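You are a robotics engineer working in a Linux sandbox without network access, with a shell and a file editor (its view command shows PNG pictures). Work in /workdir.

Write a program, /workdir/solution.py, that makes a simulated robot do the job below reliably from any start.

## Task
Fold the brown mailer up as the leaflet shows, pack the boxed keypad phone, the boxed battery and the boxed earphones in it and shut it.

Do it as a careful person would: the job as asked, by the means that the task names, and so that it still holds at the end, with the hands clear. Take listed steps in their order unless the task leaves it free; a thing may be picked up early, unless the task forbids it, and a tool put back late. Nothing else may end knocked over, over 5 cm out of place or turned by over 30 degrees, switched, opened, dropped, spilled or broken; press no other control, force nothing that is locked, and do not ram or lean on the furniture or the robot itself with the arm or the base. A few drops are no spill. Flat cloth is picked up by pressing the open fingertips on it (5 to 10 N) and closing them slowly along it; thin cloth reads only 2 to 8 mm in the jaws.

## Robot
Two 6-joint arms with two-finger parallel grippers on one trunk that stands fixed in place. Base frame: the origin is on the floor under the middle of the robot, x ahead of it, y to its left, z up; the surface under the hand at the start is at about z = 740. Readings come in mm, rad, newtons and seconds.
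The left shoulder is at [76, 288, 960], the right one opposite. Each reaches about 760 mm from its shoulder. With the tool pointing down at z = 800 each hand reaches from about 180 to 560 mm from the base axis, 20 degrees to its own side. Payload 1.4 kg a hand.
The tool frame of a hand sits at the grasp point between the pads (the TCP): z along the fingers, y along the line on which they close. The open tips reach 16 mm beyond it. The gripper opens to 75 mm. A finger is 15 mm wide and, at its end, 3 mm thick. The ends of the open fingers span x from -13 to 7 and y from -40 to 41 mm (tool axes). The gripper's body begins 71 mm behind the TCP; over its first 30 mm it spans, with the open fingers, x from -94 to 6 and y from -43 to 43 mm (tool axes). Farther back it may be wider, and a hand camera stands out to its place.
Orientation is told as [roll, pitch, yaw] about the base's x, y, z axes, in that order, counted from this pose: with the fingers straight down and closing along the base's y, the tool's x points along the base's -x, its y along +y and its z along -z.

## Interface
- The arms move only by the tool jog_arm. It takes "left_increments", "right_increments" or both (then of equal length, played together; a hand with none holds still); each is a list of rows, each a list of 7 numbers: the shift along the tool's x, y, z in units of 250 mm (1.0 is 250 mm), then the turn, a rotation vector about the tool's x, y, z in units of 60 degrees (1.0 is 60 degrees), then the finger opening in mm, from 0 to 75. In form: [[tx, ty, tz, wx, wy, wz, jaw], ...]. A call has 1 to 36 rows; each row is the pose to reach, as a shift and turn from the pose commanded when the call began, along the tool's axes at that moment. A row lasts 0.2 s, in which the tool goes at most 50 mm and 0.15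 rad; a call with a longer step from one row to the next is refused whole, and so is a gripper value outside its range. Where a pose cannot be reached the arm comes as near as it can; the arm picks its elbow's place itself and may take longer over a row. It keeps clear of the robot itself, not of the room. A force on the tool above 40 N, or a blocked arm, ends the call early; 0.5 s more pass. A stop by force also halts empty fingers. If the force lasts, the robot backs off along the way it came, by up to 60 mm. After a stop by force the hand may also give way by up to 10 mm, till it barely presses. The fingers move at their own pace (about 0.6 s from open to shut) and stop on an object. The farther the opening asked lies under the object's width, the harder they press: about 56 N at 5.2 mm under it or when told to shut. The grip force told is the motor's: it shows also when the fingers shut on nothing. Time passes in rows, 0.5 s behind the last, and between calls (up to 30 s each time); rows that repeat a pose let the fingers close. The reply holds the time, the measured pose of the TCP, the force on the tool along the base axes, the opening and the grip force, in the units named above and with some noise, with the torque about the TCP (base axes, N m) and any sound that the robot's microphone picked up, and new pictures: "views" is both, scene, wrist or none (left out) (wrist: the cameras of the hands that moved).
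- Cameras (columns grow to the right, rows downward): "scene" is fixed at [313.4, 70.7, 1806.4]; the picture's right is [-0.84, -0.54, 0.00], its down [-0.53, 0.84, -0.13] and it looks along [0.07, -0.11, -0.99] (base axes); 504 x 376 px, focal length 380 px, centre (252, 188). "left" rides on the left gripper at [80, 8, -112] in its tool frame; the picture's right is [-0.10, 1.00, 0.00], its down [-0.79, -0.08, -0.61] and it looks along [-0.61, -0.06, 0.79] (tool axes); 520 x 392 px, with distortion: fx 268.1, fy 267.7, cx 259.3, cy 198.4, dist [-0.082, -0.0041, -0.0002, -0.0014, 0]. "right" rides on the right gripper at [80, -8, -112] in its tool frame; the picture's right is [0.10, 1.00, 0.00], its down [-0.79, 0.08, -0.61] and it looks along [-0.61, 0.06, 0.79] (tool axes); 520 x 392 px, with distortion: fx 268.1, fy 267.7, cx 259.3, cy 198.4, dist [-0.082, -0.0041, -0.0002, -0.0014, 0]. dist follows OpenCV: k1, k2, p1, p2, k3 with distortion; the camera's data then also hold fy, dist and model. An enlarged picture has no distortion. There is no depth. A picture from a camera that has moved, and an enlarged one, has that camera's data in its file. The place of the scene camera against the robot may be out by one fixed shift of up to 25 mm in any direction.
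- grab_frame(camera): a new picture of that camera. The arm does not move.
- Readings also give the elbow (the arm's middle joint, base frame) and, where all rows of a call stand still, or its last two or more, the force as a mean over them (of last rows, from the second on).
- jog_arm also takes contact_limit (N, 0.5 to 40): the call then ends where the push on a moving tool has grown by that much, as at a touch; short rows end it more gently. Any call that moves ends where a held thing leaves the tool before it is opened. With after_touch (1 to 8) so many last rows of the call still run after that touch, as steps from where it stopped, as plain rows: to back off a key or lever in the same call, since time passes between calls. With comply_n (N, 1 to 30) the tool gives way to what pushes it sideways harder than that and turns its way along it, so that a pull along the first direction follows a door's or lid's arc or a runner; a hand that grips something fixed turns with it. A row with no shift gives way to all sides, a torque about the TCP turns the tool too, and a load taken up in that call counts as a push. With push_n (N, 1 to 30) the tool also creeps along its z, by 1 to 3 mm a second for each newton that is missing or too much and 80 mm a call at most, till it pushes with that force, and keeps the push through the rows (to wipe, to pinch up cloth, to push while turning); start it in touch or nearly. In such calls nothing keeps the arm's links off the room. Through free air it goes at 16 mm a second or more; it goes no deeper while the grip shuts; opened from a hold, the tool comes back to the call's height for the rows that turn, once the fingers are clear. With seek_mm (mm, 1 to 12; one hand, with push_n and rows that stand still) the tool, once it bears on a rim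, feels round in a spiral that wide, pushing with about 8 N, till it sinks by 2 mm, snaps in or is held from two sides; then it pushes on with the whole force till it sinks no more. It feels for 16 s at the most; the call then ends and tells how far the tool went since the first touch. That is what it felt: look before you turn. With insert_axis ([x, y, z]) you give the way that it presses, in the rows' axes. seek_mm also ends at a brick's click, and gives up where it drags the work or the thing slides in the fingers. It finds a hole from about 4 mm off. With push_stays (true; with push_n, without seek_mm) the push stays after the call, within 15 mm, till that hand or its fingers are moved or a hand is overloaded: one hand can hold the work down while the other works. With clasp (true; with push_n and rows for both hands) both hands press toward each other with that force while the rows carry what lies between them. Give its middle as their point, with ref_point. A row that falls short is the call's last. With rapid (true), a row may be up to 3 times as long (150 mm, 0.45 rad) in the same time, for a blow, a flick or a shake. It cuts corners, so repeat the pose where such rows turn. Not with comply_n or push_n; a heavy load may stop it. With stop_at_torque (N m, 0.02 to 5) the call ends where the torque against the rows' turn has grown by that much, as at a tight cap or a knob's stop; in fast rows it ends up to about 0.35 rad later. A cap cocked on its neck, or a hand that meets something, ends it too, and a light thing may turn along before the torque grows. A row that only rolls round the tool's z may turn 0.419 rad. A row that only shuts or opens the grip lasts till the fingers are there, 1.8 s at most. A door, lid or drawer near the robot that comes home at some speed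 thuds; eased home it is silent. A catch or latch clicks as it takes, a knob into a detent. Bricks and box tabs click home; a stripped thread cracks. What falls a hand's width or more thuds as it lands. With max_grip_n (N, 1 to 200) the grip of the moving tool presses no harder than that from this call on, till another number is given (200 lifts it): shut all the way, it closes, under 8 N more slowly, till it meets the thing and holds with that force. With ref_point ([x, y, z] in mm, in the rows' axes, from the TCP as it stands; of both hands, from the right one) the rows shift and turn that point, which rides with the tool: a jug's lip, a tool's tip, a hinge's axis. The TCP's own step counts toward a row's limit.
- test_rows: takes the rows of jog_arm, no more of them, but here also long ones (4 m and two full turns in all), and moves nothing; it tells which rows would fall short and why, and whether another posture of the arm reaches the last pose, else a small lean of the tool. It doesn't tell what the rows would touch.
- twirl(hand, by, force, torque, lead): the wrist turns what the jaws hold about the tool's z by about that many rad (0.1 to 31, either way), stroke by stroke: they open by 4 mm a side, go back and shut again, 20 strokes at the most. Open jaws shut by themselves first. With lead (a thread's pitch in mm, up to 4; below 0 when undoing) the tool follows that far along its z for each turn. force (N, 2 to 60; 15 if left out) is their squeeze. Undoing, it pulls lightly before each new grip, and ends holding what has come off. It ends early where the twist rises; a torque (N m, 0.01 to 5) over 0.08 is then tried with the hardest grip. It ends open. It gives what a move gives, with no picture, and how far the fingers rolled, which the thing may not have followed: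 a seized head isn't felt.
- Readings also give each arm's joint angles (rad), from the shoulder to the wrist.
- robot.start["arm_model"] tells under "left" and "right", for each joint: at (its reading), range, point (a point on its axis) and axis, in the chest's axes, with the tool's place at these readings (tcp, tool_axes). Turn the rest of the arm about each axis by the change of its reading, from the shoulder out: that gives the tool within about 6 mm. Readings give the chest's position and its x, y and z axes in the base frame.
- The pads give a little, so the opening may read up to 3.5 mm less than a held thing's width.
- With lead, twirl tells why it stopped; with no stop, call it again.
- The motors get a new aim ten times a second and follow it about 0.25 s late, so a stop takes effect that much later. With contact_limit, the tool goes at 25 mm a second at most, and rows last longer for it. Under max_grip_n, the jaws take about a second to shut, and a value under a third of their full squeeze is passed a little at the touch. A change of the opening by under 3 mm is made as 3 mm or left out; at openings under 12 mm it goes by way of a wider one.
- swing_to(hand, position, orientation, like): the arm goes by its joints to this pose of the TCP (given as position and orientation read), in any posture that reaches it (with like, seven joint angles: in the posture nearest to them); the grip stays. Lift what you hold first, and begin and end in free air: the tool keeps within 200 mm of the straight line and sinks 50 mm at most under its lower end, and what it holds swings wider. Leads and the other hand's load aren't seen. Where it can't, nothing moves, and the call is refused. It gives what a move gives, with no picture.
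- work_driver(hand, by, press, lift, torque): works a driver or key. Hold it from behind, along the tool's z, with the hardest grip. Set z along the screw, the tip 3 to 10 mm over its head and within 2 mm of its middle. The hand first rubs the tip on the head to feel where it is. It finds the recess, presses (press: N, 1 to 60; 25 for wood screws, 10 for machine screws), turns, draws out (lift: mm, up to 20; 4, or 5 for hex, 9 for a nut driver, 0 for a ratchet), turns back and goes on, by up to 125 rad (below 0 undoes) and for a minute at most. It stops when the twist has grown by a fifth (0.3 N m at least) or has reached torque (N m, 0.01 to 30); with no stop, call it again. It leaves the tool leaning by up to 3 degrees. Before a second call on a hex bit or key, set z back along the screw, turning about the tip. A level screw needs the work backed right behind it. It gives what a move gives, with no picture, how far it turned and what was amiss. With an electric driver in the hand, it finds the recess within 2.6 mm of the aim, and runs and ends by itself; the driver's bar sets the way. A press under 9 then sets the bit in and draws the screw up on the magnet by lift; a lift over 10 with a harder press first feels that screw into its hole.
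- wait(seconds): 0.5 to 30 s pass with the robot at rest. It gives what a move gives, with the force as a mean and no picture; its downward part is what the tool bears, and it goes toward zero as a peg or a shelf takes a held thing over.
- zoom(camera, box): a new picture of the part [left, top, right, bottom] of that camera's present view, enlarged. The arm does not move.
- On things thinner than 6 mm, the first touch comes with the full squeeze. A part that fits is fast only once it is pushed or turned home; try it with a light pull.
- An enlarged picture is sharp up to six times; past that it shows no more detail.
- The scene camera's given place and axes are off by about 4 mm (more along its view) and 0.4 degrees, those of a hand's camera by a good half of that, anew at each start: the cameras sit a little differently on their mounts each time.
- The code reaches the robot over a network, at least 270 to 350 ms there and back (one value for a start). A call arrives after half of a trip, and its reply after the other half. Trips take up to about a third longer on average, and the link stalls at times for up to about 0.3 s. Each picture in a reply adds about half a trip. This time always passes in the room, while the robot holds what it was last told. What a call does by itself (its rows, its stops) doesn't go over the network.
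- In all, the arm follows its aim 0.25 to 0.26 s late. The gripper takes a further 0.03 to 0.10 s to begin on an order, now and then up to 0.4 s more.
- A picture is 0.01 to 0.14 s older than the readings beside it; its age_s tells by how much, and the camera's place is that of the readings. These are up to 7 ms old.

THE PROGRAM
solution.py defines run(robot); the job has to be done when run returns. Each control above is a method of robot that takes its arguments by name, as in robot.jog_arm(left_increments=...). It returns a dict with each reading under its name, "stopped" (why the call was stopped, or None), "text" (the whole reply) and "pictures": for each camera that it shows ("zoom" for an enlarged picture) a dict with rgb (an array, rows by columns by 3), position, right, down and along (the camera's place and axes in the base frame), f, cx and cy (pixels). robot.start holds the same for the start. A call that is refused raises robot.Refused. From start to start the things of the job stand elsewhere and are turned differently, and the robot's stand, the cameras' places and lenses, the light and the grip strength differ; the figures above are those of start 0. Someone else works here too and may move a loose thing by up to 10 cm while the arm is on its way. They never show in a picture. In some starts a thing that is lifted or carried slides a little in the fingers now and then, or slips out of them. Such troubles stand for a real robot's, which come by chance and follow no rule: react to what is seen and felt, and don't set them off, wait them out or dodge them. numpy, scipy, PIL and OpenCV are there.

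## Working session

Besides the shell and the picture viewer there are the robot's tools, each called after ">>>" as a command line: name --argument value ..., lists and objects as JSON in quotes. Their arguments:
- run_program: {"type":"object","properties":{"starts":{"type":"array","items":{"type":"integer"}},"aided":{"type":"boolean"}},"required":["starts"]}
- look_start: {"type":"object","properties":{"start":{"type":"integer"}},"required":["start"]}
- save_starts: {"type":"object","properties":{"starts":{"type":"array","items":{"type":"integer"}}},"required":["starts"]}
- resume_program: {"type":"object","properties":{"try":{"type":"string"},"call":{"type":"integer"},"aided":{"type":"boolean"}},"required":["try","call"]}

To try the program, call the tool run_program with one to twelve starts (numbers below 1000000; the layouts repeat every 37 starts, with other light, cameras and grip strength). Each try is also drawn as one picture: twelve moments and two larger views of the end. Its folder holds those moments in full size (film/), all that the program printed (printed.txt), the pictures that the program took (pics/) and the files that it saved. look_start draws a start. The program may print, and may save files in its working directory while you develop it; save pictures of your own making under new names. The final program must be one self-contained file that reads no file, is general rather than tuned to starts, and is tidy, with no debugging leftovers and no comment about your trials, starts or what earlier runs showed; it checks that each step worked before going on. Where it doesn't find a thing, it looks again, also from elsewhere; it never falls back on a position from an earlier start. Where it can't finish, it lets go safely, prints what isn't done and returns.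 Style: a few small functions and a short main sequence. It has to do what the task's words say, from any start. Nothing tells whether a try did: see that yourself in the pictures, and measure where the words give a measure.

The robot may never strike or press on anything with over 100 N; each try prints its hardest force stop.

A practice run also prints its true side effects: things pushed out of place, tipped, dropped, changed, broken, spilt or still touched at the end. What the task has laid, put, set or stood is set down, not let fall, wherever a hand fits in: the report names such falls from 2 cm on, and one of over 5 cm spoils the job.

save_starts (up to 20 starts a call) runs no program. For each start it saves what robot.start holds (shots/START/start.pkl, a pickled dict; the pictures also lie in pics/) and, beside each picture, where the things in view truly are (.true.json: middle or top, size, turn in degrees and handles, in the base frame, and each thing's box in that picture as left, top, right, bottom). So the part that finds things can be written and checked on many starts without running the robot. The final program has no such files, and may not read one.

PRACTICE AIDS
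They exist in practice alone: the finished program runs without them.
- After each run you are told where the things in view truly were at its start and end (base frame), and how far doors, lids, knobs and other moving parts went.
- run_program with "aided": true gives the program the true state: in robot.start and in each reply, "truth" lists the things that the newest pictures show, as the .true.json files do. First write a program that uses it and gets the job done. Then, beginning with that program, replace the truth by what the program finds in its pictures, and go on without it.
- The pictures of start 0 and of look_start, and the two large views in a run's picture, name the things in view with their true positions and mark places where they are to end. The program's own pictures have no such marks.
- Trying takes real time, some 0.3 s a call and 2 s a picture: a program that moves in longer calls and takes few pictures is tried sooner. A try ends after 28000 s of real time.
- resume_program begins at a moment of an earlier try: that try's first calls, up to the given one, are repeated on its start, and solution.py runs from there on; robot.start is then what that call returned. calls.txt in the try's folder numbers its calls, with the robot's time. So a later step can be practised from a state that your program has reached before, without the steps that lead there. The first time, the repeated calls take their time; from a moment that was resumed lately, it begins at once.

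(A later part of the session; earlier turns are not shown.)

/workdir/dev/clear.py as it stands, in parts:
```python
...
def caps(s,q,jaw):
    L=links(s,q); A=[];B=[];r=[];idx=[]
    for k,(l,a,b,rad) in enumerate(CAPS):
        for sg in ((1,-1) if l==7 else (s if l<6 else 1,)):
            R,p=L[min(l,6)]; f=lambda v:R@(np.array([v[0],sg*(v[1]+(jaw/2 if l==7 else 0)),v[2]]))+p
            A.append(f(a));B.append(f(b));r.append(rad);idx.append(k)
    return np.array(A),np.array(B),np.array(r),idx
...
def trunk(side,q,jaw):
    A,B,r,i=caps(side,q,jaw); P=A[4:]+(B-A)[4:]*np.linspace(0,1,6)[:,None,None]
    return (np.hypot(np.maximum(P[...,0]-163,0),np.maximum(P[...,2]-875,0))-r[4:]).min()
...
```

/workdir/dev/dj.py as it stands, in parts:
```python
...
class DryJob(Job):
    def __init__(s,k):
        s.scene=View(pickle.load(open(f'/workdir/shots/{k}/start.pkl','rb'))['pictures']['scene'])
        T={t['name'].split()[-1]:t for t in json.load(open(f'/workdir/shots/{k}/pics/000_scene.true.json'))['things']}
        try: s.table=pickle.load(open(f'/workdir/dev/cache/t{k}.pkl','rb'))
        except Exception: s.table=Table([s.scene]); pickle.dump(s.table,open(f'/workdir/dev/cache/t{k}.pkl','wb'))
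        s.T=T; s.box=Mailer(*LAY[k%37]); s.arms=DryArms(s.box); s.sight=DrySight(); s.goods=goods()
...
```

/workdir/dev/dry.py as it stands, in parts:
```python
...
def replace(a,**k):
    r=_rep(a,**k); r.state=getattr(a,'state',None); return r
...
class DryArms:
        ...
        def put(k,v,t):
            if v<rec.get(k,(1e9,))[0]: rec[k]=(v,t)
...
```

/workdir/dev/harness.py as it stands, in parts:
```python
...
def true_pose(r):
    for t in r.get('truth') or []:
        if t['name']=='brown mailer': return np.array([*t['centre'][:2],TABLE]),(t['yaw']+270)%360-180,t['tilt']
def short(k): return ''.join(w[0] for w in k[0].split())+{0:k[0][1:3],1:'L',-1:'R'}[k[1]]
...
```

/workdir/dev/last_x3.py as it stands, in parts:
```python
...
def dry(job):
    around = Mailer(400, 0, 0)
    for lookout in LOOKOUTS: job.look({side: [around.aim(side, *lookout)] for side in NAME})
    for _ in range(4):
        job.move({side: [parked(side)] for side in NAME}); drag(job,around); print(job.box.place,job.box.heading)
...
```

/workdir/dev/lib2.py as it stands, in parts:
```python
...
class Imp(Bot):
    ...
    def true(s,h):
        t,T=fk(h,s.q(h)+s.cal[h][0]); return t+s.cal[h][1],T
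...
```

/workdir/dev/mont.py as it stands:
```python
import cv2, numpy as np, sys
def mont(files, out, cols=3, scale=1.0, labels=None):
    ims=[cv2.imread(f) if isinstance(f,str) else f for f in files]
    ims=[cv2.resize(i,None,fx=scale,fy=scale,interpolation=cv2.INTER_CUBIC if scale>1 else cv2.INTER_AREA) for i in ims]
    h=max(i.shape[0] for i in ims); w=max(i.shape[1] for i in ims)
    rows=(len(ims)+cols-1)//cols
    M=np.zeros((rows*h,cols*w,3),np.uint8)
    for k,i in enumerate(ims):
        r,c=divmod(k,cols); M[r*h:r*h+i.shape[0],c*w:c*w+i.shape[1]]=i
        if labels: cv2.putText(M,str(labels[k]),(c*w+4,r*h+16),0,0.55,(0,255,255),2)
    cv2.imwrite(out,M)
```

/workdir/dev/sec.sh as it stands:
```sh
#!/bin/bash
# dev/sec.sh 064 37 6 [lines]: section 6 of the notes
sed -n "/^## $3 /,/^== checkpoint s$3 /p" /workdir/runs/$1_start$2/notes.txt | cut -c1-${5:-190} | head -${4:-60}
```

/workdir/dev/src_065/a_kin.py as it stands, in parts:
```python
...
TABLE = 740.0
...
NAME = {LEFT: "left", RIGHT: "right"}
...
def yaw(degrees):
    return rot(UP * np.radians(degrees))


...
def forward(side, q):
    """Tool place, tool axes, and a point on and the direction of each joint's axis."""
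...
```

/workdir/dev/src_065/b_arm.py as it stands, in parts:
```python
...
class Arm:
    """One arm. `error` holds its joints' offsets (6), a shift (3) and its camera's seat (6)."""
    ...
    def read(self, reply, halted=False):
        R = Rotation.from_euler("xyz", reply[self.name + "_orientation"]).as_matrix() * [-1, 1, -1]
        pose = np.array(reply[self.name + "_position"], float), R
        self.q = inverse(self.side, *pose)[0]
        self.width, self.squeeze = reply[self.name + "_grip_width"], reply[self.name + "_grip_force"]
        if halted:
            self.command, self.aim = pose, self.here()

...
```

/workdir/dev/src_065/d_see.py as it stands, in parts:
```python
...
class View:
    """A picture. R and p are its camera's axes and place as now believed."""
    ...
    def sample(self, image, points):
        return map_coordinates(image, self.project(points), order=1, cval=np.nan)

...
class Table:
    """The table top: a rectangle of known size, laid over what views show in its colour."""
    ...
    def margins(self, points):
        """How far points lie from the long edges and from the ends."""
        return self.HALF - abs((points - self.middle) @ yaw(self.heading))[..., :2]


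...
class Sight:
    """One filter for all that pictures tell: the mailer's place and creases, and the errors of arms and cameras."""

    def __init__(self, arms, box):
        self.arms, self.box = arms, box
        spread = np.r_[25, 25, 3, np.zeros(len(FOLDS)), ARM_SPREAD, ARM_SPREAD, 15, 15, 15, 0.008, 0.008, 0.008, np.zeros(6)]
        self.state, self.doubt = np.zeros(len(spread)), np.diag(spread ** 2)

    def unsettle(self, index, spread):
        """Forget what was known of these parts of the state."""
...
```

```bash
cd /workdir; cat dev/lock.py; python dev/lock.py 066 2>&1 | cut -c1-260 | head -60
```

```text
import pickle,sys,numpy as np,glob,re
exec(open('/workdir/dev/harness.py').read().split("G={'seen'")[0].replace('np.set_print','TABLE=740;np.set_print'))
for d in sorted(glob.glob('/workdir/runs/%s*'%sys.argv[1])):
    L={r['n']:r for r in pickle.load(open(d+'/log.pkl','rb'))}; cur={}; st={}
    for n in sorted(L): cur.update(true_angles(L[n])); st[n]=dict(cur)
    out=[]
    for l in open(d+'/notes.txt'):
        m=re.match(r'(\d+) (under|again|astride|90 160|14|7|13|wedge\d+|ease\S+|hard|shut|slid|caged|up|on) ([lr])\(([^)]*)\) F\(([^)]*)\)( w[\d.]+ g\d+)?',l)
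        if 'heard' in l and out: out.append('C'*l.count('click'))
        if l.startswith('## 8'): break
        if not m: continue
        n=int(m[1]); s=1 if m[3]=='l' else -1; a=st[n]
        if m[2] in('under','again','astride'):
            if out: print(d[-2:],' '.join(out))
            out=['%s-%s'%(m[2],m[3])]; continue
        if not out: continue
        o,r,i=np.radians([a['outer',s],a['rim',s],a['inner',s]])
        y=98.2+63.1*np.cos(o)+6.8*np.cos(o+r)+62.9*np.cos(o+r+i); z=1.5+63.1*np.sin(o)+6.8*np.sin(o+r)+62.9*np.sin(o+r+i)
        if m[2]=='90 160': out.append('b%.0f r%.0f'%(a['back',0],a['rim',s]))
        elif m[2]=='up': out.append('|up o%.0f'%a['outer',s])
        elif m[2] in('eased','caged') and len(sys.argv)<3: pass
        else: out.append('|%s %.1f,%.1f%s'%(m[2].replace('wedge','W').replace('ease','E'),y,z,'' if not m[6] else m[6].split()[1]))
    if out: print(d[-2:],' '.join(out))
40 under-l b86 r99 |14 87.9,4.2g0 |7 91.9,4.0g38 |13 90.4,4.1g0 |W16 90.4,4.1g4 |W24 91.9,3.7g5 |W32 91.9,3.3g9 |W40 91.9,3.0g14 CC |E12 91.9,2.8g3 |E4 91.8,2.8g1 |E-8 91.8,2.8g0 |up o90 |on 91.9,1.7
40 under-r b88 r99 |14 80.9,4.4g18 |7 91.9,4.2g19 |13 88.8,4.2g0 |W16 89.4,4.2g5 |W24 91.9,3.9g4 |W32 91.8,3.0g9 CC |W40 91.8,2.9g17 |E12 91.8,2.9g4 |E4 91.8,2.9g1 |E-8 91.3,2.9g0 |up o90 |on 91.8,1.4
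41 under-l b82 r76 |14 86.3,4.4g0 |7 91.9,4.1g36 |13 89.0,4.3g0 |W16 91.8,4.1g2 |W24 91.9,4.1g5 |W32 91.8,4.0g8 |W40 91.8,4.0g17 |E12 91.9,3.9g2 |E4 91.9,3.9g1 |E-8 91.7,3.9g1 |7 91.9,4.1g39 |13 91.1,4.2g0 |hard 91.9,4.2g58 |shut 91.8,4.2g10 |slid 91.9,3.9g10 
41 again-l b85 r63 |14 87.5,4.5g1 |7 92.0,4.2g35 |13 89.6,4.3g1 |W16 91.9,4.1g2 |W24 91.8,4.1g4 |W32 91.8,4.0g9 |W40 91.9,3.9g18 |E12 91.8,4.3g2 |E4 91.9,4.2g0 |E-8 91.8,4.1g0 |7 91.9,4.3g36 |13 91.7,4.3g1 |hard 91.9,4.4g58 |shut 91.8,4.4g10 |slid 91.9,3.9g10 
41 again-l b85 r62 |14 89.1,4.4g0 |7 91.8,4.3g35 |13 90.5,4.4g0 |W16 91.8,4.3g3 |W24 91.8,4.3g8 |W32 91.8,4.2g15 |W40 91.9,4.1g16 |E12 91.8,4.1g4 |E4 91.8,3.8g1 |E-8 91.4,3.9g1 |7 91.9,4.2g36 |13 89.9,4.3g1 |hard 91.9,4.3g58 |shut 91.9,4.3g10 |slid 91.9,4.2g10
41 again-l b85 r60 |14 87.1,4.7g0 |7 91.8,4.4g36 |13 89.8,4.4g0 |W16 91.8,4.3g3 |W24 91.8,4.3g7 |W32 91.9,4.2g16 |W40 91.8,4.1g18 |E12 91.9,4.2g3 |E4 91.9,4.2g1 |E-8 91.6,4.1g1 |7 91.8,4.3g35 |13 89.6,4.5g0 |hard 91.9,4.3g58 |shut 91.8,4.4g10 |slid 91.9,4.1g10
41 again-l b85 r61 |14 87.0,4.8g1 |7 91.8,4.4g38 |13 89.7,4.5g0 |W16 91.8,4.4g2 |W24 91.8,4.3g5 |W32 91.8,4.2g9 |W40 91.9,4.1g17 |E12 91.8,4.0g4 |E4 91.8,4.0g2 |E-8 91.1,4.0g1 |7 91.9,4.4g33 |13 90.3,4.5g0 |hard 91.9,4.4g58 |shut 91.8,4.4g9 |slid 91.9,4.2g10 |
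41 again-l b85 r62 |14 88.2,4.7g0 |7 91.9,4.5g30 |13 89.5,4.6g0 |W16 91.9,4.5g4 |W24 91.9,4.4g5 |W32 91.8,4.3g17 |W40 91.9,4.2g18 |E12 91.8,4.4g1 |E4 91.8,4.4g1 |E-8 91.2,4.1g1 |7 91.9,4.4g38 |13 89.8,4.5g1 |hard 91.9,4.5g58 |shut 91.9,4.5g10 |slid 91.9,4.2g9 
41 again-l b85 r61 |14 87.6,4.5g1 |7 91.9,4.2g35 |13 89.7,4.4g0 |W16 91.9,4.3g4 |W24 91.8,4.2g6 |W32 91.8,4.2g16 |W40 91.9,4.0g18 |E12 91.9,4.1g2
43 under-l b86 r98 |14 85.4,4.3g9 |7 91.9,4.1g22 |13 88.9,4.2g0 |W16 89.3,4.1g5 |W24 90.6,4.1g6 |W32 91.8,3.2g8 |W40 91.8,2.9g12 CC |E12 91.9,2.9g2 |E4 91.8,2.7g1 |E-8 91.8,2.7g0 |up o90 |on 91.8,1.8
43 under-r
43 again-r b90 r98 |14 82.7,4.4g9 |7 92.0,3.9g41 |13 90.4,4.1g0 |W16 90.4,4.1g6 |W24 91.8,3.7g7 |W32 91.8,3.4g10 |W40 91.9,3.2g15 CC |E12 91.8,2.8g2 |E4 91.9,2.8g1 |E-8 91.7,2.8g0 |up o90 |on 91.8,1.7
47 under-l b85 r93 |14 87.9,4.2g0 |7 91.9,3.6g24 |13 90.7,3.5g0 |W16 91.9,3.1g3 CC |W24 91.8,2.9g6 |E12 91.8,2.8g3 |E4 91.6,2.7g0 |E-8 91.5,2.7g0 |up o90 |on 91.8,1.8
47 under-r b89 r99 CC |14 90.6,2.9g0 |up o90 |on 90.7,1.6
48 under-l b84 r91 |14 88.8,4.2g0 |7 91.8,4.1g39 |13 89.4,4.2g1 |hard 91.9,3.7g58 |shut 91.8,3.7g10 CC |slid 91.8,2.9g11 |up o90 |on 91.8,2.3
48 under-r b88 r98 |14 86.6,4.3g0 |7 91.9,3.8g38 |13 90.7,3.2g0 CC |W16 91.8,2.9g3 |E12 91.9,2.8g2 |E4 91.8,2.7g1 |E-8 91.2,2.7g0 |up o90 |on 91.8,1.6
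51 under-l b85 r94 |14 87.8,4.3g0 |7 91.9,4.0g25 |13 90.4,4.1g0 |hard 91.9,4.0g51 |shut 91.9,4.0g11 CC |slid 91.8,2.8g10 |up o90 |on 91.8,1.7
51 under-r b89 r99 |14 79.9,4.4g20 |7 91.9,3.1g21 CC |13 90.8,2.9g0 |W16 91.9,2.5g4 |E12 91.8,2.5g3 |E4 91.3,2.3g0 |E-8 91.0,2.3g0 |up o90 |on 90.6,1.6
55 under-l b86 r98 CC |14 90.6,2.9g0 |up o90 |on 90.6,1.5
55 under-r b88 r99 |14 80.5,4.4g21 |7 91.8,3.7g22 CC |13 90.7,2.8g0 |W16 91.9,2.6g2 |E12 91.9,2.4g2 |E4 91.9,2.4g1 |E-8 91.8,2.4g1 |up o90 |on 91.9,1.1
58 under-l b85 r94 |14 88.2,4.2g0 |7 91.9,4.0g36 |13 90.5,4.1g0 |W16 90.5,4.1g5 |W24 91.9,3.9g5 |W32 91.8,3.4g15 |W40 91.8,3.3g17 CC |E12 91.8,2.8g2 |E4 91.8,2.8g1 |E-8 91.7,2.8g1 |up o90 |on 91.8,2.1
58 under-r b88 r99 |14 80.1,4.4g27 |7 91.8,4.1g27 |13 90.4,4.1g0 |W16 90.4,4.1g5 |W24 91.9,3.6g55 CC |E12 91.8,2.8g3 |E4 91.8,2.9g2 |E-8 91.5,2.9g2 |up o90 |on 91.9,1.8
59 under-l b85 r92 |14 90.7,3.4g0 |7 91.8,3.3g18 |13 90.6,3.3g1 |W16 91.9,3.1g3 |W24 91.8,3.0g5 CC |W32 91.8,2.9g10 |E12 91.9,2.8g2 |E4 91.8,2.8g1 |E-8 91.8,2.7g0 |up o90 |on 91.7,1.7
59 under-r b88 r98 CC |14 90.7,2.9g0 |up o90 |on 91.9,1.3
70 under-l b86 r98 |14 80.9,4.4g18 |7 91.9,4.2g16 |13 88.5,4.2g0 |W16 89.2,4.2g5 |W24 90.3,4.1g5 |W32 91.9,3.6g8 |W40 91.8,3.3g16 CC |E12 91.8,2.9g3 |E4 91.8,2.9g2 |E-8 91.8,2.9g1 |up o90 |on 91.8,1.9
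70 under-r b89 r99 |14 79.6,4.4g20 |7 91.9,3.3g24 |13 90.6,3.0g0 CC |W16 91.8,2.6g3 |E12 92.0,2.5g3 |E4 91.8,2.3g1 |E-8 91.4,2.3g1 |up o90 |on 91.9,1.2
```

```bash
cd /workdir; for s in 40 41 43 47 48 51 55 58 59 70; do echo == $s; for k in 3 4 5 6 7; do dev/sec.sh 066 $s $k 300 220 | grep -oE "(^## [0-9]|bac=[0-9.]+(/[0-9.]+)?)" | tr '\n' ' '; echo; done; done
```

```text
== 40
## 3 bac=80.5 bac=79.2 
## 4 bac=78.9 bac=78.4/78.7 bac=81.5 bac=61.1 bac=62.8 bac=65.7 bac=66.6/66.8 bac=66.8 bac=66.8 
## 5 bac=66.7 bac=66.9/67.2 bac=73.2 bac=73.9 
## 6 bac=74.0/73.8 bac=92.3 bac=86.5 bac=88 
## 7 bac=88.5/88.1 bac=91.2 bac=88.9 
== 41
## 3 bac=81.3 
## 4 bac=81.3 bac=79.8/80.0 bac=80 bac=77 bac=77.2 
## 5 bac=77.0 bac=76.9/76.8 bac=77.7 bac=76.4 bac=76.5 
## 6 bac=76.4/76.3 bac=92.3 bac=87.6 bac=82.6 bac=80.8 bac=81.9 bac=82.5/81.5 bac=90.6 bac=86.7 bac=85.1 bac=82.9 bac=83.3/82.2 bac=91.2 bac=86.8 bac=85 bac=83.9 bac=86.5/83.2 bac=90.6 bac=86.8 bac=85.2 bac=83.5 bac=86.9/82.6 bac=91 bac=86.8 bac=85.2 bac=86.6/83.4 bac=90.7 bac=86.8 bac=85.2 bac=83.7 bac=83.8/82.8 bac=90.8 bac=86.8 bac=85 

== 43
## 3 bac=83.8 
## 4 bac=83.3 bac=82.1/82.7 bac=78.9 bac=78.8 
## 5 bac=78.8 bac=78.9/78.9 bac=80.3 bac=78.1 bac=78.4 
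## 6 bac=78.2/78.1 bac=92.3 bac=90 bac=84.2 bac=82.3 bac=83.8 bac=85.9 bac=87.8 
## 7 bac=88.4/88.2 bac=91.2 bac=89.9 bac=90.3/88.7 bac=90.9 bac=91.6/90.8 bac=89.3 bac=89.1/89.0 
== 47
## 3 bac=84.2 
## 4 bac=83.5 bac=82.2/82.9 bac=79 bac=78.7 
## 5 bac=78.7 bac=79.0/79.0 bac=78.4 bac=78.6 
## 6 bac=78.5/78.4 bac=92.3 bac=89.9 bac=84.2 bac=82.3 bac=83.8 bac=84.9 bac=87.8 
## 7 bac=88.2/88.1 bac=91.2 bac=88.7 
== 48
## 3 bac=83.2 
## 4 bac=82.2 bac=80.8/81.4 bac=81.4 bac=77.4 bac=77.5 
## 5 bac=77.5 bac=77.4/77.5 bac=78.4 bac=76.2 bac=76.3 
## 6 bac=76.5/76.2 bac=92.3 bac=87.9 bac=83.3 bac=81.6 bac=83.4 bac=84.4 bac=87.4 
## 7 bac=88.3/88.1 bac=91.2 bac=88.4 bac=89.8/88.5 bac=90 bac=90.5/90.0 bac=88.3 bac=89.4 
== 51
## 3 bac=85.9 
## 4 bac=85.3 bac=83.8/84.4 bac=84.4 bac=79.7 bac=79.8 
## 5 bac=79.9 bac=79.6/79.7 bac=78.9 bac=79.0 
## 6 bac=78.9/78.8 bac=92.3 bac=90.9 bac=84.9 bac=82.7 bac=83.9 bac=85 bac=87.4 
## 7 bac=89.2/88.1 bac=91.2 bac=89 
== 55
## 3 bac=85.7 
## 4 bac=84.9 bac=84.1/84.6 bac=79.8 bac=79.7 
## 5 bac=79.8 bac=79.8/79.8 bac=79.3 bac=79.3 
## 6 bac=79.2/79.3 bac=92.3 bac=90.9 bac=85.4 bac=87.7 
## 7 bac=88.7/88.1 bac=91.2 bac=88.5 
== 58
## 3 bac=84.8 
## 4 bac=84.4 bac=84.1/84.2 bac=79.1 bac=79.4 
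## 5 bac=79.5 bac=79.2/79.1 bac=78.1 bac=78.5 
## 6 bac=78.6/78.1 bac=92.3 bac=90.1 bac=84.1 bac=82.3 bac=83.9 bac=85.1 bac=88 
## 7 bac=88.5/88.2 bac=91.2 bac=88.5 
== 59
## 3 bac=83.4 
## 4 bac=82.8 bac=81.1/81.7 bac=81.7 bac=78.4 bac=78.2 
## 5 bac=78.2 bac=78.3/78.4 bac=80.3 bac=78.1 bac=78.2 
## 6 bac=78.3/78.1 bac=92.3 bac=89.4 bac=84.2 bac=82.3 bac=83.7 bac=87.8 
## 7 bac=88.4/88.2 bac=91.2 bac=88.4 
== 70
## 3 bac=83.9 
## 4 bac=85.2 bac=83.3/83.1 bac=79.2 bac=79.3 
## 5 bac=79.4 bac=79.1/78.8 bac=77.4 bac=78.1 
## 6 bac=78.2/77.5 bac=92.3 bac=89.7 bac=85.3 bac=83.5 bac=85.1 bac=86 bac=88 
## 7 bac=89.5/88.2 bac=91.2 bac=88.7 
```

```bash
cd /workdir; python dev/tr.py 066:41 425 462 l oL rL iL bac beL fro feL | cut -c1-130; grep -E "^[0-9]+ (off|90 160) l" runs/066_start4[78]/notes.txt runs/066_start40/notes.txt | cut -c1-80
```

```text
425 863s  l(78 188 121) w0 oL=None rL=None iL=0.1 bac=87.6 beL=78.6 fro=90.0 feL=None M(429 -9) -1 
426 866s  l(-25 213 15) w56 oL=0.3 rL=0.8 iL=0.1 bac=87.5 beL=78.6 fro=90.0 feL=80.4 M(429 -9) -1 
427 874s  l(-27 177 80) w57 oL=19.9 rL=14.9 iL=13.7 bac=87.4 beL=78.6 fro=89.7 feL=80.8 M(429 -9) -1 
428 879s  l(-34 124 129) w56 oL=57.0 rL=10.5 iL=8.5 bac=None beL=82.6 fro=89.8 feL=87.1 M(429 -9) -1 
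429 882s  l(-29 198 101) w56 oL=24.3 rL=2.0 iL=0.9 bac=82.6 beL=None fro=89.8 feL=82.6 M(429 -9) -1 
430 884s  l(-18 204 142) w0 oL=None rL=2.0 iL=0.9 bac=82.6 beL=None fro=89.8 feL=82.6 M(429 -9) -1 
431 886s  l(-19 257 69) w0 oL=24.2 rL=2.0 iL=0.9 bac=82.6 beL=None fro=89.8 feL=82.7 M(429 -9) -1 
432 888s  l(-19 219 43) w0 oL=24.2 rL=2.0 iL=0.9 bac=82.6 beL=78.8 fro=89.8 feL=82.7 M(429 -9) -1 
433 889s  l(-21 211 51) w0 oL=25.1 rL=2.2 iL=0.9 bac=82.6 beL=78.8 fro=89.8 feL=82.8 M(429 -9) -1 
434 890s  l(-20 202 60) w0 oL=29.3 rL=4.0 iL=2.4 bac=82.6 beL=78.8 fro=89.6 feL=83.4 M(429 -9) -1 
435 891s  l(-21 194 73) w0 oL=36.3 rL=3.7 iL=2.2 bac=82.6 beL=78.8 fro=89.6 feL=84.8 M(429 -9) -1 
436 892s  l(-22 187 80) w0 oL=40.5 rL=3.9 iL=2.4 bac=82.6 beL=78.8 fro=89.7 feL=85.4 M(429 -9) -1 
437 894s  l(-24 176 86) w0 oL=45.8 rL=4.8 iL=3.0 bac=None beL=79.0 fro=89.7 feL=86.1 M(429 -9) -1 
438 895s  l(-22 164 93) w0 oL=51.4 rL=5.7 iL=3.8 bac=None beL=80.2 fro=89.7 feL=86.6 M(429 -9) -1 
439 896s  l(-22 152 100) w0 oL=57.9 rL=6.4 iL=4.2 bac=None beL=81.7 fro=89.8 feL=87.2 M(429 -9) -1 
440 897s  l(-22 140 105) w0 oL=64.7 rL=6.4 iL=4.2 bac=None beL=83.3 fro=89.8 feL=87.7 M(429 -9) -1 
441 898s  l(-23 129 112) w0 oL=71.0 rL=6.3 iL=4.2 bac=None beL=84.9 fro=89.8 feL=88.2 M(429 -9) -1 
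442 900s  l(-23 115 113) w0 oL=78.0 rL=6.3 iL=4.2 bac=None beL=86.6 fro=89.8 feL=88.7 M(429 -9) -1 
443 901s  l(-22 99 116) w0 oL=86.1 rL=6.3 iL=4.2 bac=None beL=88.6 fro=89.8 feL=89.3 M(429 -9) -1 
444 902s  l(-21 87 116) w0 oL=90.4 rL=8.3 iL=6.0 bac=None beL=90.0 fro=89.9 feL=90.0 M(429 -9) -1 
445 903s  l(-22 79 109) w20 oL=90.4 rL=16.9 iL=13.5 bac=None beL=90.1 fro=89.9 feL=90.0 M(429 -9) -1 
446 904s  l(-22 69 100) w20 oL=90.4 rL=30.5 iL=13.8 bac=None beL=90.2 fro=89.9 feL=90.0 M(429 -9) -1 
447 905s  l(-20 71 98) w20 oL=90.4 rL=32.8 iL=13.1 bac=None beL=90.3 fro=89.9 feL=90.0 M(429 -9) -1 
448 907s  l(-19 76 83) w52 oL=90.4 rL=44.2 iL=14.5 bac=None beL=90.9 fro=89.9 feL=90.0 M(429 -9) -1 
449 908s  l(-19 74 78) w52 oL=90.4 rL=52.6 iL=14.4 bac=None beL=91.8 fro=89.9 feL=90.0 M(429 -9) -1 
450 909s  l(-19 74 78) w52 oL=90.4 rL=52.9 iL=14.4 bac=None beL=91.9 fro=89.9 feL=90.0 M(429 -9) -1 
451 910s  l(-18 75 77) w52 oL=90.4 rL=53.0 iL=14.3 bac=None beL=91.9 fro=89.9 feL=90.0 M(429 -9) -1 
452 911s  l(-18 75 77) w52 oL=90.4 rL=53.1 iL=14.3 bac=None beL=91.9 fro=89.9 feL=90.0 M(429 -9) -1 
453 912s  l(-18 80 62) w58 oL=84.4 rL=80.9 iL=15.3 bac=80.8 beL=88.4 fro=89.9 feL=89.2 M(429 -9) -1 
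454 913s  l(-19 78 54) w55 oL=87.2 rL=73.9 iL=34.4 bac=81.1 beL=92.9 fro=89.9 feL=89.4 M(429 -9) -1 
455 914s  l(-20 80 42) w51 oL=88.0 rL=76.5 iL=50.7 bac=81.5 beL=89.8 fro=89.9 feL=89.4 M(429 -9) -1 
456 916s  l(-20 78 36) w46 oL=87.8 rL=76.7 iL=56.9 bac=81.8 beL=89.1 fro=89.9 feL=89.4 M(429 -9) -1 
457 916s  l(-19 79 36) w46 oL=87.8 rL=76.9 iL=57.3 bac=81.8 beL=89.1 fro=89.9 feL=89.4 M(429 -9) -1 
458 918s  l(-20 81 35) w46 oL=87.8 rL=76.9 iL=58.2 bac=81.9 beL=89.1 fro=90.0 feL=89.4 M(429 -9) -1 
459 919s  l(-21 83 34) w38 oL=88.1 rL=76.7 iL=66.1 bac=82.1 beL=89.2 fro=89.9 feL=89.4 M(429 -9) -1 
460 920s  l(-22 87 28) w32 oL=88.5 rL=76.7 iL=76.6 bac=82.2 beL=89.2 fro=89.9 feL=89.4 M(429 -9) -1 
461 921s  l(-22 90 23) w25 oL=88.8 rL=76.4 iL=86.1 bac=82.3 beL=89.3 fro=89.9 feL=89.5 M(429 -9) -1 
462 923s  l(-21 94 21) w14 oL=89.6 rL=69.2 iL=105.7 bac=82.7 beL=89.5 fro=89.9 feL=89.5 M(429 -9) -1 
runs/066_start47/notes.txt:215 off l(29 206 58) F(0.0 0.5 0.5)  beL=45.6
runs/066_start47/notes.txt:228 off l(17 184 60) F(-0.8 0.9 1.5)  beL=79.6
runs/066_start47/notes.txt:248 off l(-17 185 55) F(-0.6 0.7 1.1)  feL=80.6
runs/066_start47/notes.txt:318 off l(75 185 118) F(0.5 -0.1 -0.1) M(439 -6) h0 t
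runs/066_start47/notes.txt:349 90 160 l(-20 73 22) F(0.2 1.2 -2.6) w26.6 g1  iL=
runs/066_start47/notes.txt:512 off l(19 85 227) F(-0.5 0.7 2.6)  tuc=72.9
runs/066_start47/notes.txt:537 off l(22 169 143) F(0.0 0.2 0.9)  wL=85.1 lid=-1.
runs/066_start48/notes.txt:237 off l(27 207 57) F(0.3 0.4 1.0)  beL=46.2
runs/066_start48/notes.txt:250 off l(16 185 60) F(-1.2 1.1 2.1)  beL=79.4
runs/066_start48/notes.txt:269 off l(-17 186 54) F(-0.6 0.6 1.3)  feL=80.3
runs/066_start48/notes.txt:341 off l(75 185 119) F(0.0 -0.2 0.0) M(421 -11) h0 t
runs/066_start48/notes.txt:374 90 160 l(-21 71 23) F(0.2 1.0 -2.7) w26.7 g1  iL=
runs/066_start40/notes.txt:249 off l(31 206 59) F(-0.2 0.8 0.6)  beL=29.9
runs/066_start40/notes.txt:264 off l(19 185 61) F(-0.9 0.9 1.5)  beL=89.9 bac=62
runs/066_start40/notes.txt:288 off l(-17 185 54) F(-0.1 0.3 0.3)  
runs/066_start40/notes.txt:308 off l(-17 185 53) F(-0.8 1.1 1.5)  feL=80.3
runs/066_start40/notes.txt:379 off l(74 185 115) F(-0.3 0.2 0.3) M(420 -12) h0 t
runs/066_start40/notes.txt:413 90 160 l(-21 71 22) F(-0.3 1.1 -2.2) w26.8 g1  iL
runs/066_start40/notes.txt:562 off l(21 83 230) F(-0.2 0.9 1.9) M(414 -11) h1 t0
runs/066_start40/notes.txt:584 off l(20 82 230) F(-0.8 1.3 2.7)  tuc=79
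runs/066_start40/notes.txt:605 off l(15 167 145) F(-0.3 1.2 0.9)  wL=82.2 lid=-1
```

```bash
cd /workdir; cat dev/dry.py | head -120; cat dev/x23.py
```

```text
import sys,glob,inspect,copy,os
sys.path.insert(0,'/workdir/dev')
for _f in sorted(glob.glob('/workdir/src/*.py')): exec(compile(open(_f).read(),_f,'exec'))
exec(open('/workdir/dev/clear.py').read())
from mont import mont
np.set_printoptions(precision=2,suppress=True,linewidth=200)
_aim=Mailer.aim
def _aim2(s,*a,**k):
    r=_aim(s,*a,**k); r.state=dict(s.angle) if getattr(s,'copy',0) else None; return r
_fo=Mailer.folded
def _fo2(s,a):
    r=_fo(s,a); r.copy=1; return r
Mailer.folded=_fo2
Mailer.aim=_aim2
_rep=replace
def replace(a,**k):
    r=_rep(a,**k); r.state=getattr(a,'state',None); return r
def fmt(v,d=0): return '('+' '.join('%.*f'%(d,x) for x in v)+')'
class DryArm:
    def __init__(s,side): s.side=side; s.aim=Aim(np.array([300,250.*side,960]),np.diag([-1.,1,-1]),75); s.width=3; s.squeeze=0; s.name=NAME[side]
    def tip(s): return s.aim.point
    def force(s): return np.array(s.aim.force,float)
class DryArms:
    def __init__(s,box,quiet=False): s.arm={k:DryArm(k) for k in NAME}; s.box=box; s.state=dict(box.angle); s.quiet=quiet; s.shots=[]; s.reply={'stopped':None,'text':''}; s.all=[]; s.rowcount=0; s.clicks=0; s.out=[]
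    def __getitem__(s,k): return s.arm[k]
    def move(s,ways,step=40,views='none',**o):
        line=[f for f in inspect.stack(0)[1:5] if f.function not in('move','look','follow')][0]; b=copy.copy(s.box); W={};M={k:(9,0) for k in ways};D={k:0 for k in ways};G=(999,)
        for n in range(max(map(len,ways.values()))):
            legs={k:(s[k].aim,w[min(n,len(w)-1)]) for k,w in ways.items()}
            new=[getattr(w[n],'state',None) for w in ways.values() if n<len(w)]; new=[x for x in new if x]; st=dict(new[0]) if new else s.state
            if new: st={k:max((x[k] for x in new),key=lambda v:abs(v-s.box.angle[k])) for k in st}
            parts=max(gap((a.place(e.tip),a.R),(e.point,e.R),12,.15) for a,e in legs.values())
            s.rowcount+=max(gap((a.place(e.tip),a.R),(e.point,e.R),step,.125) for a,e in legs.values())
            for t in np.arange(1,parts+1)/parts:
                b.angle={k:s.state[k]+t*(st[k]-s.state[k]) for k in st}
                A={k:legs[k][0].toward(legs[k][1],t) if k in legs else s[k].aim for k in NAME}; Q={k:q_cmd(k,A[k]) for k in NAME}; QT={k:q_true(k,A[k])[0] for k in NAME}
                G=min(G,armgap(QT[1],QT[-1],A[1].jaw,A[-1].jaw)+(n,))
                for k in NAME:
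                    if k in ways:
                        q=Q[k][0]; j=np.r_[q-LOW,HIGH-q]; M[k]=min(M[k],(Q[k][1],'%d:q%d'%(n,j.argmin()%6+1) if j.min()<=Q[k][1]+1e-6 else '%d:far'%n),key=lambda x:x[0]); D[k]=max(D[k],Q[k][2])
                        tr=trunk(k,q,A[k].jaw)
                        if tr<float(os.environ.get("TR",15)): M[k]=min(M[k],(tr/1000-1,'%d:trunk'%n),key=lambda x:x[0])
                    for key,d in clearance(b,k,A[k]).items():
                        if d<{'tip':-1.6,'fing':1.5}.get(key[0],7) and d<W.get((k,)+key,(99,))[0]: W[(k,)+key]=(d,n)
            s.state=st
            for k in ways: s[k].aim=legs[k][1]
            s.all.append((b.place,b.heading,dict(st),{k:s[k].aim for k in NAME}))
        key='%s:%d'%(line.function,line.lineno)
        if not s.out or s.out[-1][0]!=key: s.out.append([key,{},0])
        rec=s.out[-1][1]; c=s.out[-1][2]; s.out[-1][2]+=len(max(ways.values(),key=len))
        def put(k,v,t):
            if v<rec.get(k,(1e9,))[0]: rec[k]=(v,t)
        for k in ways:
            if M[k][0]<.2: put((k,'m'),M[k][0],'%s m%.2f[%s+%d]'%(NAME[k][0],*M[k],c))
            if D[k]>.16: put((k,'d'),-D[k],'%s dq%.2f'%(NAME[k][0],D[k]))
        if G[0]<28: put('g',G[0],'gap%d[%d,%d]@%d'%(*G[:3],G[3]+c))
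        for k,v in W.items():
            if k[0] in ways and (v[0]<-4.5 or k[1] not in('tip','fing')): put((k[0],k[1].replace('tip','fing'),k[2]),v[0],'%s.%s-%s=%.0f@%d'%(NAME[k[0]][0],k[1],k[2],v[0],v[1]+c))
        return True
    def show(s,idx,out='/workdir/dev/a.png',views=((200,25),(270,5),(180,5)),**k):
        ims=[]
        for i in idx:
            b=copy.copy(s.box); b.place,b.heading,b.angle,A=s.all[i]; ims+=draw(b,A,views,**k)
        mont(ims,out,len(views) if len(views)>1 else 3)
def note(*a,**k): pass
def variant(side): return 1
def main(job):
    b=job.box
    def at(g): b.place=g.place+np.r_[OFF[:2],0]; b.heading=g.heading+OFF[2]
    at(FLAT); job.move({s:[aside(job,s)] for s in NAME}); job.move({RIGHT:[gate(job,RIGHT)]})
    b.angle[ear(BACK,1)]=12; pry(job,BACK); b.angle[BACK]=26; push_back(job); b.angle[BACK]=55; push_back(job); b.angle[BACK]=85
    at(WORK); job.move({s:[aside(job,s)] for s in NAME}); job.move({RIGHT:[gate(job,RIGHT)]}); b.angle[ear(FRONT,1)]=12; pry(job,FRONT); b.angle[FRONT]=36; push_front(job); b.angle[FRONT]=90
    at(NEAR)
    for s in NAME:
        b.angle.update({ear(BACK,s):-14,ear(FRONT,s):-36}); hold_front(job,-s); b.angle[BACK]=80
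        for wall, below, postures in EAR_STROKES: bend(job, s, ear(wall, s), (74 * END[wall], 139), postures, 1.5, 25 + 5 * END[wall])
        let_go(job,-s); job.move({s:[aside(job,s)] for s in NAME})
    for s in NAME:
        hold_front(job,-s); b.angle[BACK]=80; square_back(job,s); lift_side(job,s); b.angle.update({('outer',s):24,('rim',s):5}); roll_side(job,s); lock_side(job,s); b.angle.update({('rim',s):80,('inner',s):99}); let_go(job,-s); job.move({s:[aside(job,s)] for s in NAME}); press_rim(job,s); job.move({s:[aside(job,s)] for s in NAME})
    b.angle[TUCK]=0; job.measure=lambda w,f:job.move(w); fold_tuck(job); b.angle[TUCK]=76
    for s in NAME: fold_wing(job,s); b.angle['wing',s]=86
    job.move({s:[above(job,s)] for s in NAME}); tuck_in(job)
import os
OFF=eval(os.environ.get('OFF','0,0,0'))
```

```bash
cd /workdir; cat dev/clear.py | head -90; python - <<'E'
import sys,pickle,glob; sys.path.insert(0,'/workdir/dev')
from dry import *
# wrist places at the stops
for run,ns in (('066_start43',(422,449)),('066_start48',(410,435,542,548,553,564,575,586,597))):
    L={r['n']:r for r in pickle.load(open('/workdir/runs/%s/log.pkl'%run,'rb'))}; ck=pickle.load(open('/workdir/runs/%s/ck_s6.pkl'%run,'rb'))
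    t=Table.__new__(Table); vars(t).update(ck['rest']['_t']); print(run,t.middle,t.heading)
    for n in ns:
        a=Arm(-1,L[n]); a.error=ck['arms'][-1]['error']; p,R,pts,h=forward(-1,a.q+a.error[:6]); pts=pts+a.error[6:9]; p=p+a.error[6:9]
        print(n,'tcp',p,'z',R[:,2],'x',R[:,0],'j4',pts[3],'j5',pts[4],'margin j5 %.0f j4 %.0f elbow %.0f'%tuple(t.margins(pts[[4,3,2]])[:,1]), 'cam %.0f body %.0f'%tuple(t.margins(p+np.array([(80,0,-121),(-94,0,-85)])@R.T)[:,1]),L[n]['right_force'])
E
```

```text
# offline clearance model; exec'd after the src files
from scipy.ndimage import distance_transform_edt as _edt
_F={}
for _k,_o in OUTLINES.items():
    _m=np.zeros((1200,1400),'u1'); cv2.fillPoly(_m,[np.round((_o+[300,300])*2*16).astype('i4')],1,8,4); _F[_k]=(_edt(1-_m)/2).astype('f4')
def _cloud():
    C={}
    P=[]
    for z in np.r_[16:-20:-2.,-20:-58:-3.]:
        xb=np.interp(z,[-58,-47,-35,-20,0,16],[-94,-92,-55,-37,-17,-4.5]); th=np.interp(z,[-58,-55,-20,0,16],[24,24,10,5,2.5])
        for x in np.linspace(xb,7,max(4,int((7-xb)/4))): P+=[(x,0,z),(x,th,z)]
        for y in np.linspace(0,th,max(2,int(th/3))): P+=[(xb,y,z),(7,y,z)]
    P=np.array(P); C['tip']=P[P[:,2]>=8]; C['fing']=P[P[:,2]<8]
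    g=np.mgrid[-94:7.1:20j,-45:45:19j,-85:-60:6j].reshape(3,-1).T
    C['body']=g[(abs(g[:,0]+43.5)>50)|(abs(g[:,1])>44)|(g[:,2]>-61)]
    a=np.linspace(0,2*np.pi,28,endpoint=False)
    C['motor']=np.array([(-44+30*np.cos(t),30*np.sin(t),z) for t in a for z in np.arange(-200,-85,6.)])
    C['cam']=np.r_[[(x,y,-121+z) for x in np.arange(-14,70,4.) for y in(-7,7) for z in(-6,6)],np.mgrid[66:96:7j,-18:18:7j,-136:-106:7j].reshape(3,-1).T]
    return C
CLOUD=_cloud()
def links(side,q):
    P=np.array([[60,300,919],[80,300,960],[80,300,1224],[20,300,1469],[-19.5,300,1543],[20,264.7,1543.]])*[1,side,1]
    A=np.array([[0,0,-side],[0,1,0],[0,1,0],[0,1,0],[-side,0,0],[0,1,0.]]); R=np.eye(3); p=np.zeros(3); out=[]
    for i,r in enumerate(rot(A*q[:,None])):
        p=p+R@(P[i]-r@P[i]); R=R@r; out.append((R,R@P[i]+p))
    t,T=forward(side,q)[:2]; return out+[(T,t)]
CAPS=[(1,(0,0,0),(0,0,264),36),(2,(0,-20,0),(0,20,0),38),(2,(-58,0,40),(-60,0,230),32),(3,(0,-15,0),(0,15,0),34),(3,(-50,0,20),(-50,0,74),28),(3,(-65,0,74),(-20,0,74),30),
 (5,(0,50,0),(0,-35,0),31),(6,(-80,-32,-72),(-80,32,-72),16),(6,(-44,-32,-72),(-44,32,-72),16),(6,(-7,-32,-72),(-7,32,-72),16),(6,(-80,0,-95),(-80,0,-85),18),(6,(0,0,-121),(78,0,-121),8),(6,(80,0,-121),(80,0,-120),15),
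 (7,(0,1,12),(-3,10,-55),5),(7,(-5,2,10),(-50,12,-42),6),(7,(-85,12,-56),(-3,12,-56),12)]
def caps(s,q,jaw):
    L=links(s,q); A=[];B=[];r=[];idx=[]
    for k,(l,a,b,rad) in enumerate(CAPS):
        for sg in ((1,-1) if l==7 else (s if l<6 else 1,)):
            R,p=L[min(l,6)]; f=lambda v:R@(np.array([v[0],sg*(v[1]+(jaw/2 if l==7 else 0)),v[2]]))+p
            A.append(f(a));B.append(f(b));r.append(rad);idx.append(k)
    return np.array(A),np.array(B),np.array(r),idx
def segdist(A,B,C,D):
    u=(B-A)[:,None];v=(D-C)[None];w=A[:,None]-C[None]
    a=(u*u).sum(-1);b=(u*v).sum(-1);c=(v*v).sum(-1);d=(u*w).sum(-1);e=(v*w).sum(-1)
    s=np.clip((b*e-c*d)/(a*c-b*b+1e-6),0,1);t=np.clip((b*s+e)/c,0,1);s=np.clip((b*t-d)/a,0,1)
    return np.linalg.norm(w+s[...,None]*u-t[...,None]*v,axis=-1)
def armgap(ql,qr,jl,jr):
    A,B,r,i=caps(1,ql,jl);E,F,s,j=caps(-1,qr,jr);d=segdist(A,B,E,F)-r[:,None]-s[None]
    k=np.unravel_index(d.argmin(),d.shape);return d.min(),i[k[0]],j[k[1]]
def trunk(side,q,jaw):
    A,B,r,i=caps(side,q,jaw); P=A[4:]+(B-A)[4:]*np.linspace(0,1,6)[:,None,None]
    return (np.hypot(np.maximum(P[...,0]-163,0),np.maximum(P[...,2]-875,0))-r[4:]).min()
def q_true(side,a): return inverse(side,a.place((0,0,0)),a.R)
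def q_cmd(side,a):
    q,m=q_true(side,a); p,R,P,A=forward(side,q); dq=(np.cross(A,a.point-P)@np.array(a.force,float)+A@np.array(a.torque,float))/STIFFNESS
    q=q+dq; return q,min(m,*(q-LOW),*(HIGH-q)),abs(dq).max()
def short(k): return ''.join(w[0] for w in k[0].split())+{0:k[0][1:3],1:'L',-1:'R'}[k[1]]
_C={}
def clearance(box,side,a,arm=True):
    """{(part,panel):distance}"""
    X=[];lab=[];rad=[];p=a.place((0,0,0))
    for n,P in CLOUD.items():
        if n in('tip','fing'): P=P+[0,a.jaw/2,0]; P=np.r_[P,P*[1,-1,1]]
        X.append(P@a.R.T+p); lab.append(n); rad.append(np.zeros(len(P)))
    if arm:
        A,B,r,i=caps(side,q_true(side,a)[0],0); t=np.linspace(0,1,12)[:,None,None]
        X.append((A[:7]+(B-A)[:7]*t).reshape(-1,3)); lab.append('arm'); rad.append(np.tile(r[:7],12))
    ends=np.r_[0,np.cumsum([len(x) for x in X])[:-1]]; X=(np.concatenate(X)-box.place)@yaw(box.heading); rad=np.concatenate(rad)
    out={(n,'table'):d for n,d in zip(lab,np.minimum.reduceat(X[:,2]-rad,ends))}
    key=tuple(box.angle.values())
    if _C.get('k')!=key: _C.update(k=key,F={k:box.frame(*k) for k in OUTLINES})
    FR=_C['F']
    for k in OUTLINES:
        R,p=FR[k]; Y=(X-p)@R; I=np.clip(np.round((Y[:,:2]+300)*2).astype(int),0,[1399,1199])
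        d2=_F[k][I[:,1],I[:,0]]; d=np.hypot(d2,np.maximum(abs(Y[:,2]-1.5)-1.5,0))-rad
        for n,v,s,e in zip(lab,np.minimum.reduceat(d,ends),ends,np.r_[ends[1:],len(d)]):
            if v<1.5 and n!='arm':
                groups=[np.arange(s,e)]
                if n in('tip','fing'):
                    a1,a2=len(CLOUD['tip']),len(CLOUD['fing']); groups=[np.r_[j*a1:(j+1)*a1,2*a1+j*a2:2*a1+(j+1)*a2] for j in (0,1)]
                    if a.jaw<1: groups=[np.concatenate(groups)]
                for g in groups:
                    w=Y[g,2][d2[g]==0]-1.5
                    if len(w) and d[g[(g>=s)&(g<e)]].min()<1.5: v=min(v,-min(w.max(),-w.min())-1.5)
            out[n,short(k)]=v
    return out
def draw(box,aims,views=((200,25),(270,5),(180,5),(180,89)),size=380,scale=.8,mid=(0,0,70)):
    ims=[]
    for az,el in views:
        d=-np.array([np.cos(np.radians(az))*np.cos(np.radians(el)),np.sin(np.radians(az))*np.cos(np.radians(el)),np.sin(np.radians(el))]); r=unit(np.cross(d,UP)); V=np.c_[r,np.cross(d,r),d]
        pts=[];col=[]
        for n,(k,o) in enumerate(OUTLINES.items()):
            R,p=box.frame(*k); yy,xx=np.nonzero(_F[k][::2,::2]==0); P=np.c_[xx-300,yy-300,xx*0+1.5]@R.T+p
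            pts.append(P); col.append(np.tile(np.array([90,140,190])*(.55+.45*abs(R[:,2]@unit([.3,.5,.8])))+[n%3*14,n%2*14,0],(len(P),1)))
        for side,a in aims.items():
066_start43 [532.  68. 740.] 0
422 tcp [ 396.05 -267.59  818.33] z [ 0.3   0.72 -0.62] x [-0.94  0.12 -0.31] j4 [ 378.66 -390.85 1008.49] j5 [ 388.28 -393.61  935.17] margin j5 38 j4 41 elbow 91 cam 87 body 91 [0.6, 0.6, -0.5]
449 tcp [ 439.77 -258.49  822.51] z [ 0.27  0.81 -0.53] x [-0.92  0.05 -0.38] j4 [ 428.13 -393.04 1000.59] j5 [ 436.04 -395.06  927.04] margin j5 37 j4 39 elbow 87 cam 80 body 100 [2.0, -0.5, -1.7]
066_start48 [628.  76. 740.] -1
410 tcp [ 397.44 -263.4   825.43] z [ 0.31  0.73 -0.61] x [-0.94  0.13 -0.32] j4 [ 375.7  -387.56 1013.67] j5 [ 386.61 -390.76  940.55] margin j5 29 j4 32 elbow 80 cam 77 body 83 [1.1, 0.5, -0.4]
435 tcp [ 417.65 -257.75  824.78] z [ 0.28  0.79 -0.55] x [-0.94  0.09 -0.34] j4 [ 404.82 -390.61 1004.92] j5 [ 412.35 -392.7   931.33] margin j5 28 j4 30 elbow 76 cam 73 body 88 [-4.1, 3.7, 2.6]
542 tcp [ 371.09 -378.13  848.29] z [-0.12  0.03 -0.99] x [-0.97  0.22  0.12] j4 [ 441.73 -394.94 1081.54] j5 [ 433.11 -392.68 1008.08] margin j5 28 j4 26 elbow 81 cam 55 body 20 [-0.5, 0.7, 0.2]
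548 tcp [ 365.5  -378.44  938.61] z [-0.15  0.03 -0.99] x [-0.96  0.22  0.15] j4 [ 442.62 -395.86 1169.75] j5 [ 432.04 -393.07 1096.56] margin j5 28 j4 25 elbow 85 cam 54 body 19 [1.6, 0.1, 0.6]
553 tcp [ 354.76 -378.48  857.25] z [-0.09  0.02 -1.  ] x [-0.98  0.2   0.09] j4 [ 418.11 -392.45 1092.77] j5 [ 411.85 -390.74 1019.05] margin j5 30 j4 28 elbow 85 cam 53 body 22 [3.1, -0.6, -1.1]
564 tcp [ 365.05 -378.51  847.75] z [-0.11  0.02 -0.99] x [-0.97  0.23  0.12] j4 [ 434.59 -394.7  1081.38] j5 [ 426.36 -392.5  1007.87] margin j5 28 j4 26 elbow 81 cam 55 body 19 [3.2, 0.7, -0.3]
575 tcp [ 379.7  -379.73  828.05] z [-0.1   0.02 -0.99] x [-0.97  0.24  0.11] j4 [ 447.19 -395.42 1062.31] j5 [ 439.58 -393.44  988.72] margin j5 27 j4 25 elbow 78 cam 55 body 18 [0.7, 0.7, -0.7]
586 tcp [ 354.05 -378.68  853.47] z [-0.08  0.02 -1.  ] x [-0.97  0.21  0.08] j4 [ 416.66 -392.58 1089.19] j5 [ 410.64 -390.93 1015.45] margin j5 29 j4 28 elbow 84 cam 54 body 21 [1.9, 0.3, 0.4]
597 tcp [ 348.22 -377.67  857.61] z [-0.09  0.02 -1.  ] x [-0.97  0.2   0.09] j4 [ 411.96 -392.2  1092.99] j5 [ 405.56 -390.43 1019.29] margin j5 30 j4 28 elbow 85 cam 54 body 22 [1.4, 0.3, -0.4]
```

```bash
cd /workdir; python - <<'E'
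s=open('dev/dry.py').read()
s=s.replace("""                        tr=trunk(k,q,A[k].jaw)
""","""                        tr=trunk(k,q,A[k].jaw); a_,b_,r_,_=caps(k,q,A[k].jaw); Y[k]=max(Y[k],((np.maximum(a_[:,1]*k,b_[:,1]*k)+r_).max(),n))
""").replace("G=(999,)\n","G=(999,);Y={k:(0,0) for k in ways}\n").replace("""            if D[k]>.16:""","""            if Y[k][0]>float(os.environ.get('WIDE',405)): put((k,'y'),-Y[k][0],'%s wide%.0f@%d'%(NAME[k][0],Y[k][0],Y[k][1]+c))
            if D[k]>.16:""")
open('dev/dry.py','w').write(s)
E
WIDE=395 ./dry x23 2>&1 | grep wide | sed 's/ [lr]\.[a-z]*-[a-zA-Z]*=[-0-9]*@[0-9]*//g'
```

```text
push_back:168 l wide424@0
push_back:173 l wide403@4
measure:23 l wide403@0
push_back:168 l wide425@0
bend:230 l wide400@4
bend:226 l m0.17[0:q6+0] l wide396@0
bend:230 r wide420@4
bend:226 r m0.09[0:q6+0] r wide416@0
roll_side:55 l wide427@0
roll_side:56 l wide419@0
square_back:32 r wide403@1
lift_side:16 r wide396@0
roll_side:55 r wide451@0
roll_side:56 r wide443@0
roll_side:63 r wide411@0
fold_tuck:25 r wide401@0
fold_tuck:30 r wide401@7
bend:226 l wide397@0
bend:226 r wide418@0
```

```bash
cd /workdir; python - <<'E'
import sys,pickle,json; sys.path.insert(0,'/workdir/dev')
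from dry import *
ims=[]
for k in (23,25,27,19):
    v=View(pickle.load(open(f'/workdir/shots/{k}/start.pkl','rb'))['pictures']['scene']); t=Table([v])
    G2=np.stack(np.meshgrid(np.arange(1050,-50,-1.8),np.arange(600,-900,-1.8*1.1),[TABLE],indexing='ij'),-1)[:,:,0]
    im=np.uint8(np.nan_to_num(np.stack([v.sample(v.rgb[...,c],G2) for c in (2,1,0)],-1)).clip(0,255)).copy()
    px=lambda p:(int((600-p[1])/1.98),int((1050-p[0])/1.8))
    c=[t.middle+yaw(t.heading)@[a*375,b*500,0] for a,b in((1,1),(1,-1),(-1,-1),(-1,1))]
    cv2.polylines(im,[np.int32([px(p) for p in c])],True,(0,255,0),1)
    for s in (1,-1): cv2.circle(im,px((60,300*s)),5,(0,0,255),-1); cv2.ellipse(im,px((60,300*s)),(int(520/1.98),int(520/1.8)),0,0,360,(0,0,255),1)
    for x in range(200,800,100):
        for y in range(-400,301,100): cv2.circle(im,px((x,y)),1+(y==0 and x==400)*2,(255,255,255),-1)
    cv2.putText(im,str(k),(5,25),0,.8,(0,255,255),2); ims.append(im)
    print(k,[(t['name'],t['centre'][:2],t['yaw']) for t in json.load(open(f'/workdir/shots/{k}/pics/000_scene.true.json'))['things'] if t['name'].startswith('boxed') or t['name']=='brown mailer'])
cv2.imwrite('dev/a.png',np.vstack([np.hstack(ims[:2]),np.hstack(ims[2:])]))
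E
```

```text
23 [('brown mailer', [359.0, -262.0], -81.0), ('boxed keypad phone', [713.0, -169.0], -18.0), ('boxed battery', [143.0, -497.0], -4.0), ('boxed earphones', [306.0, -545.0], -2.0)]
25 [('brown mailer', [378.0, -311.0], -159.0), ('boxed keypad phone', [667.0, -74.0], -38.0), ('boxed battery', [143.0, -520.0], -139.0), ('boxed earphones', [254.0, -584.0], -12.0)]
27 [('brown mailer', [437.0, -188.0], 178.0), ('boxed keypad phone', [625.0, -26.0], 44.0), ('boxed battery', [224.0, -463.0], 67.0), ('boxed earphones', [226.0, -310.0], 147.0)]
19 [('brown mailer', [501.0, 51.0], -153.0), ('boxed keypad phone', [518.0, 394.0], 165.0), ('boxed battery', [544.0, -319.0], 125.0), ('boxed earphones', [699.0, -279.0], -90.0)]
```

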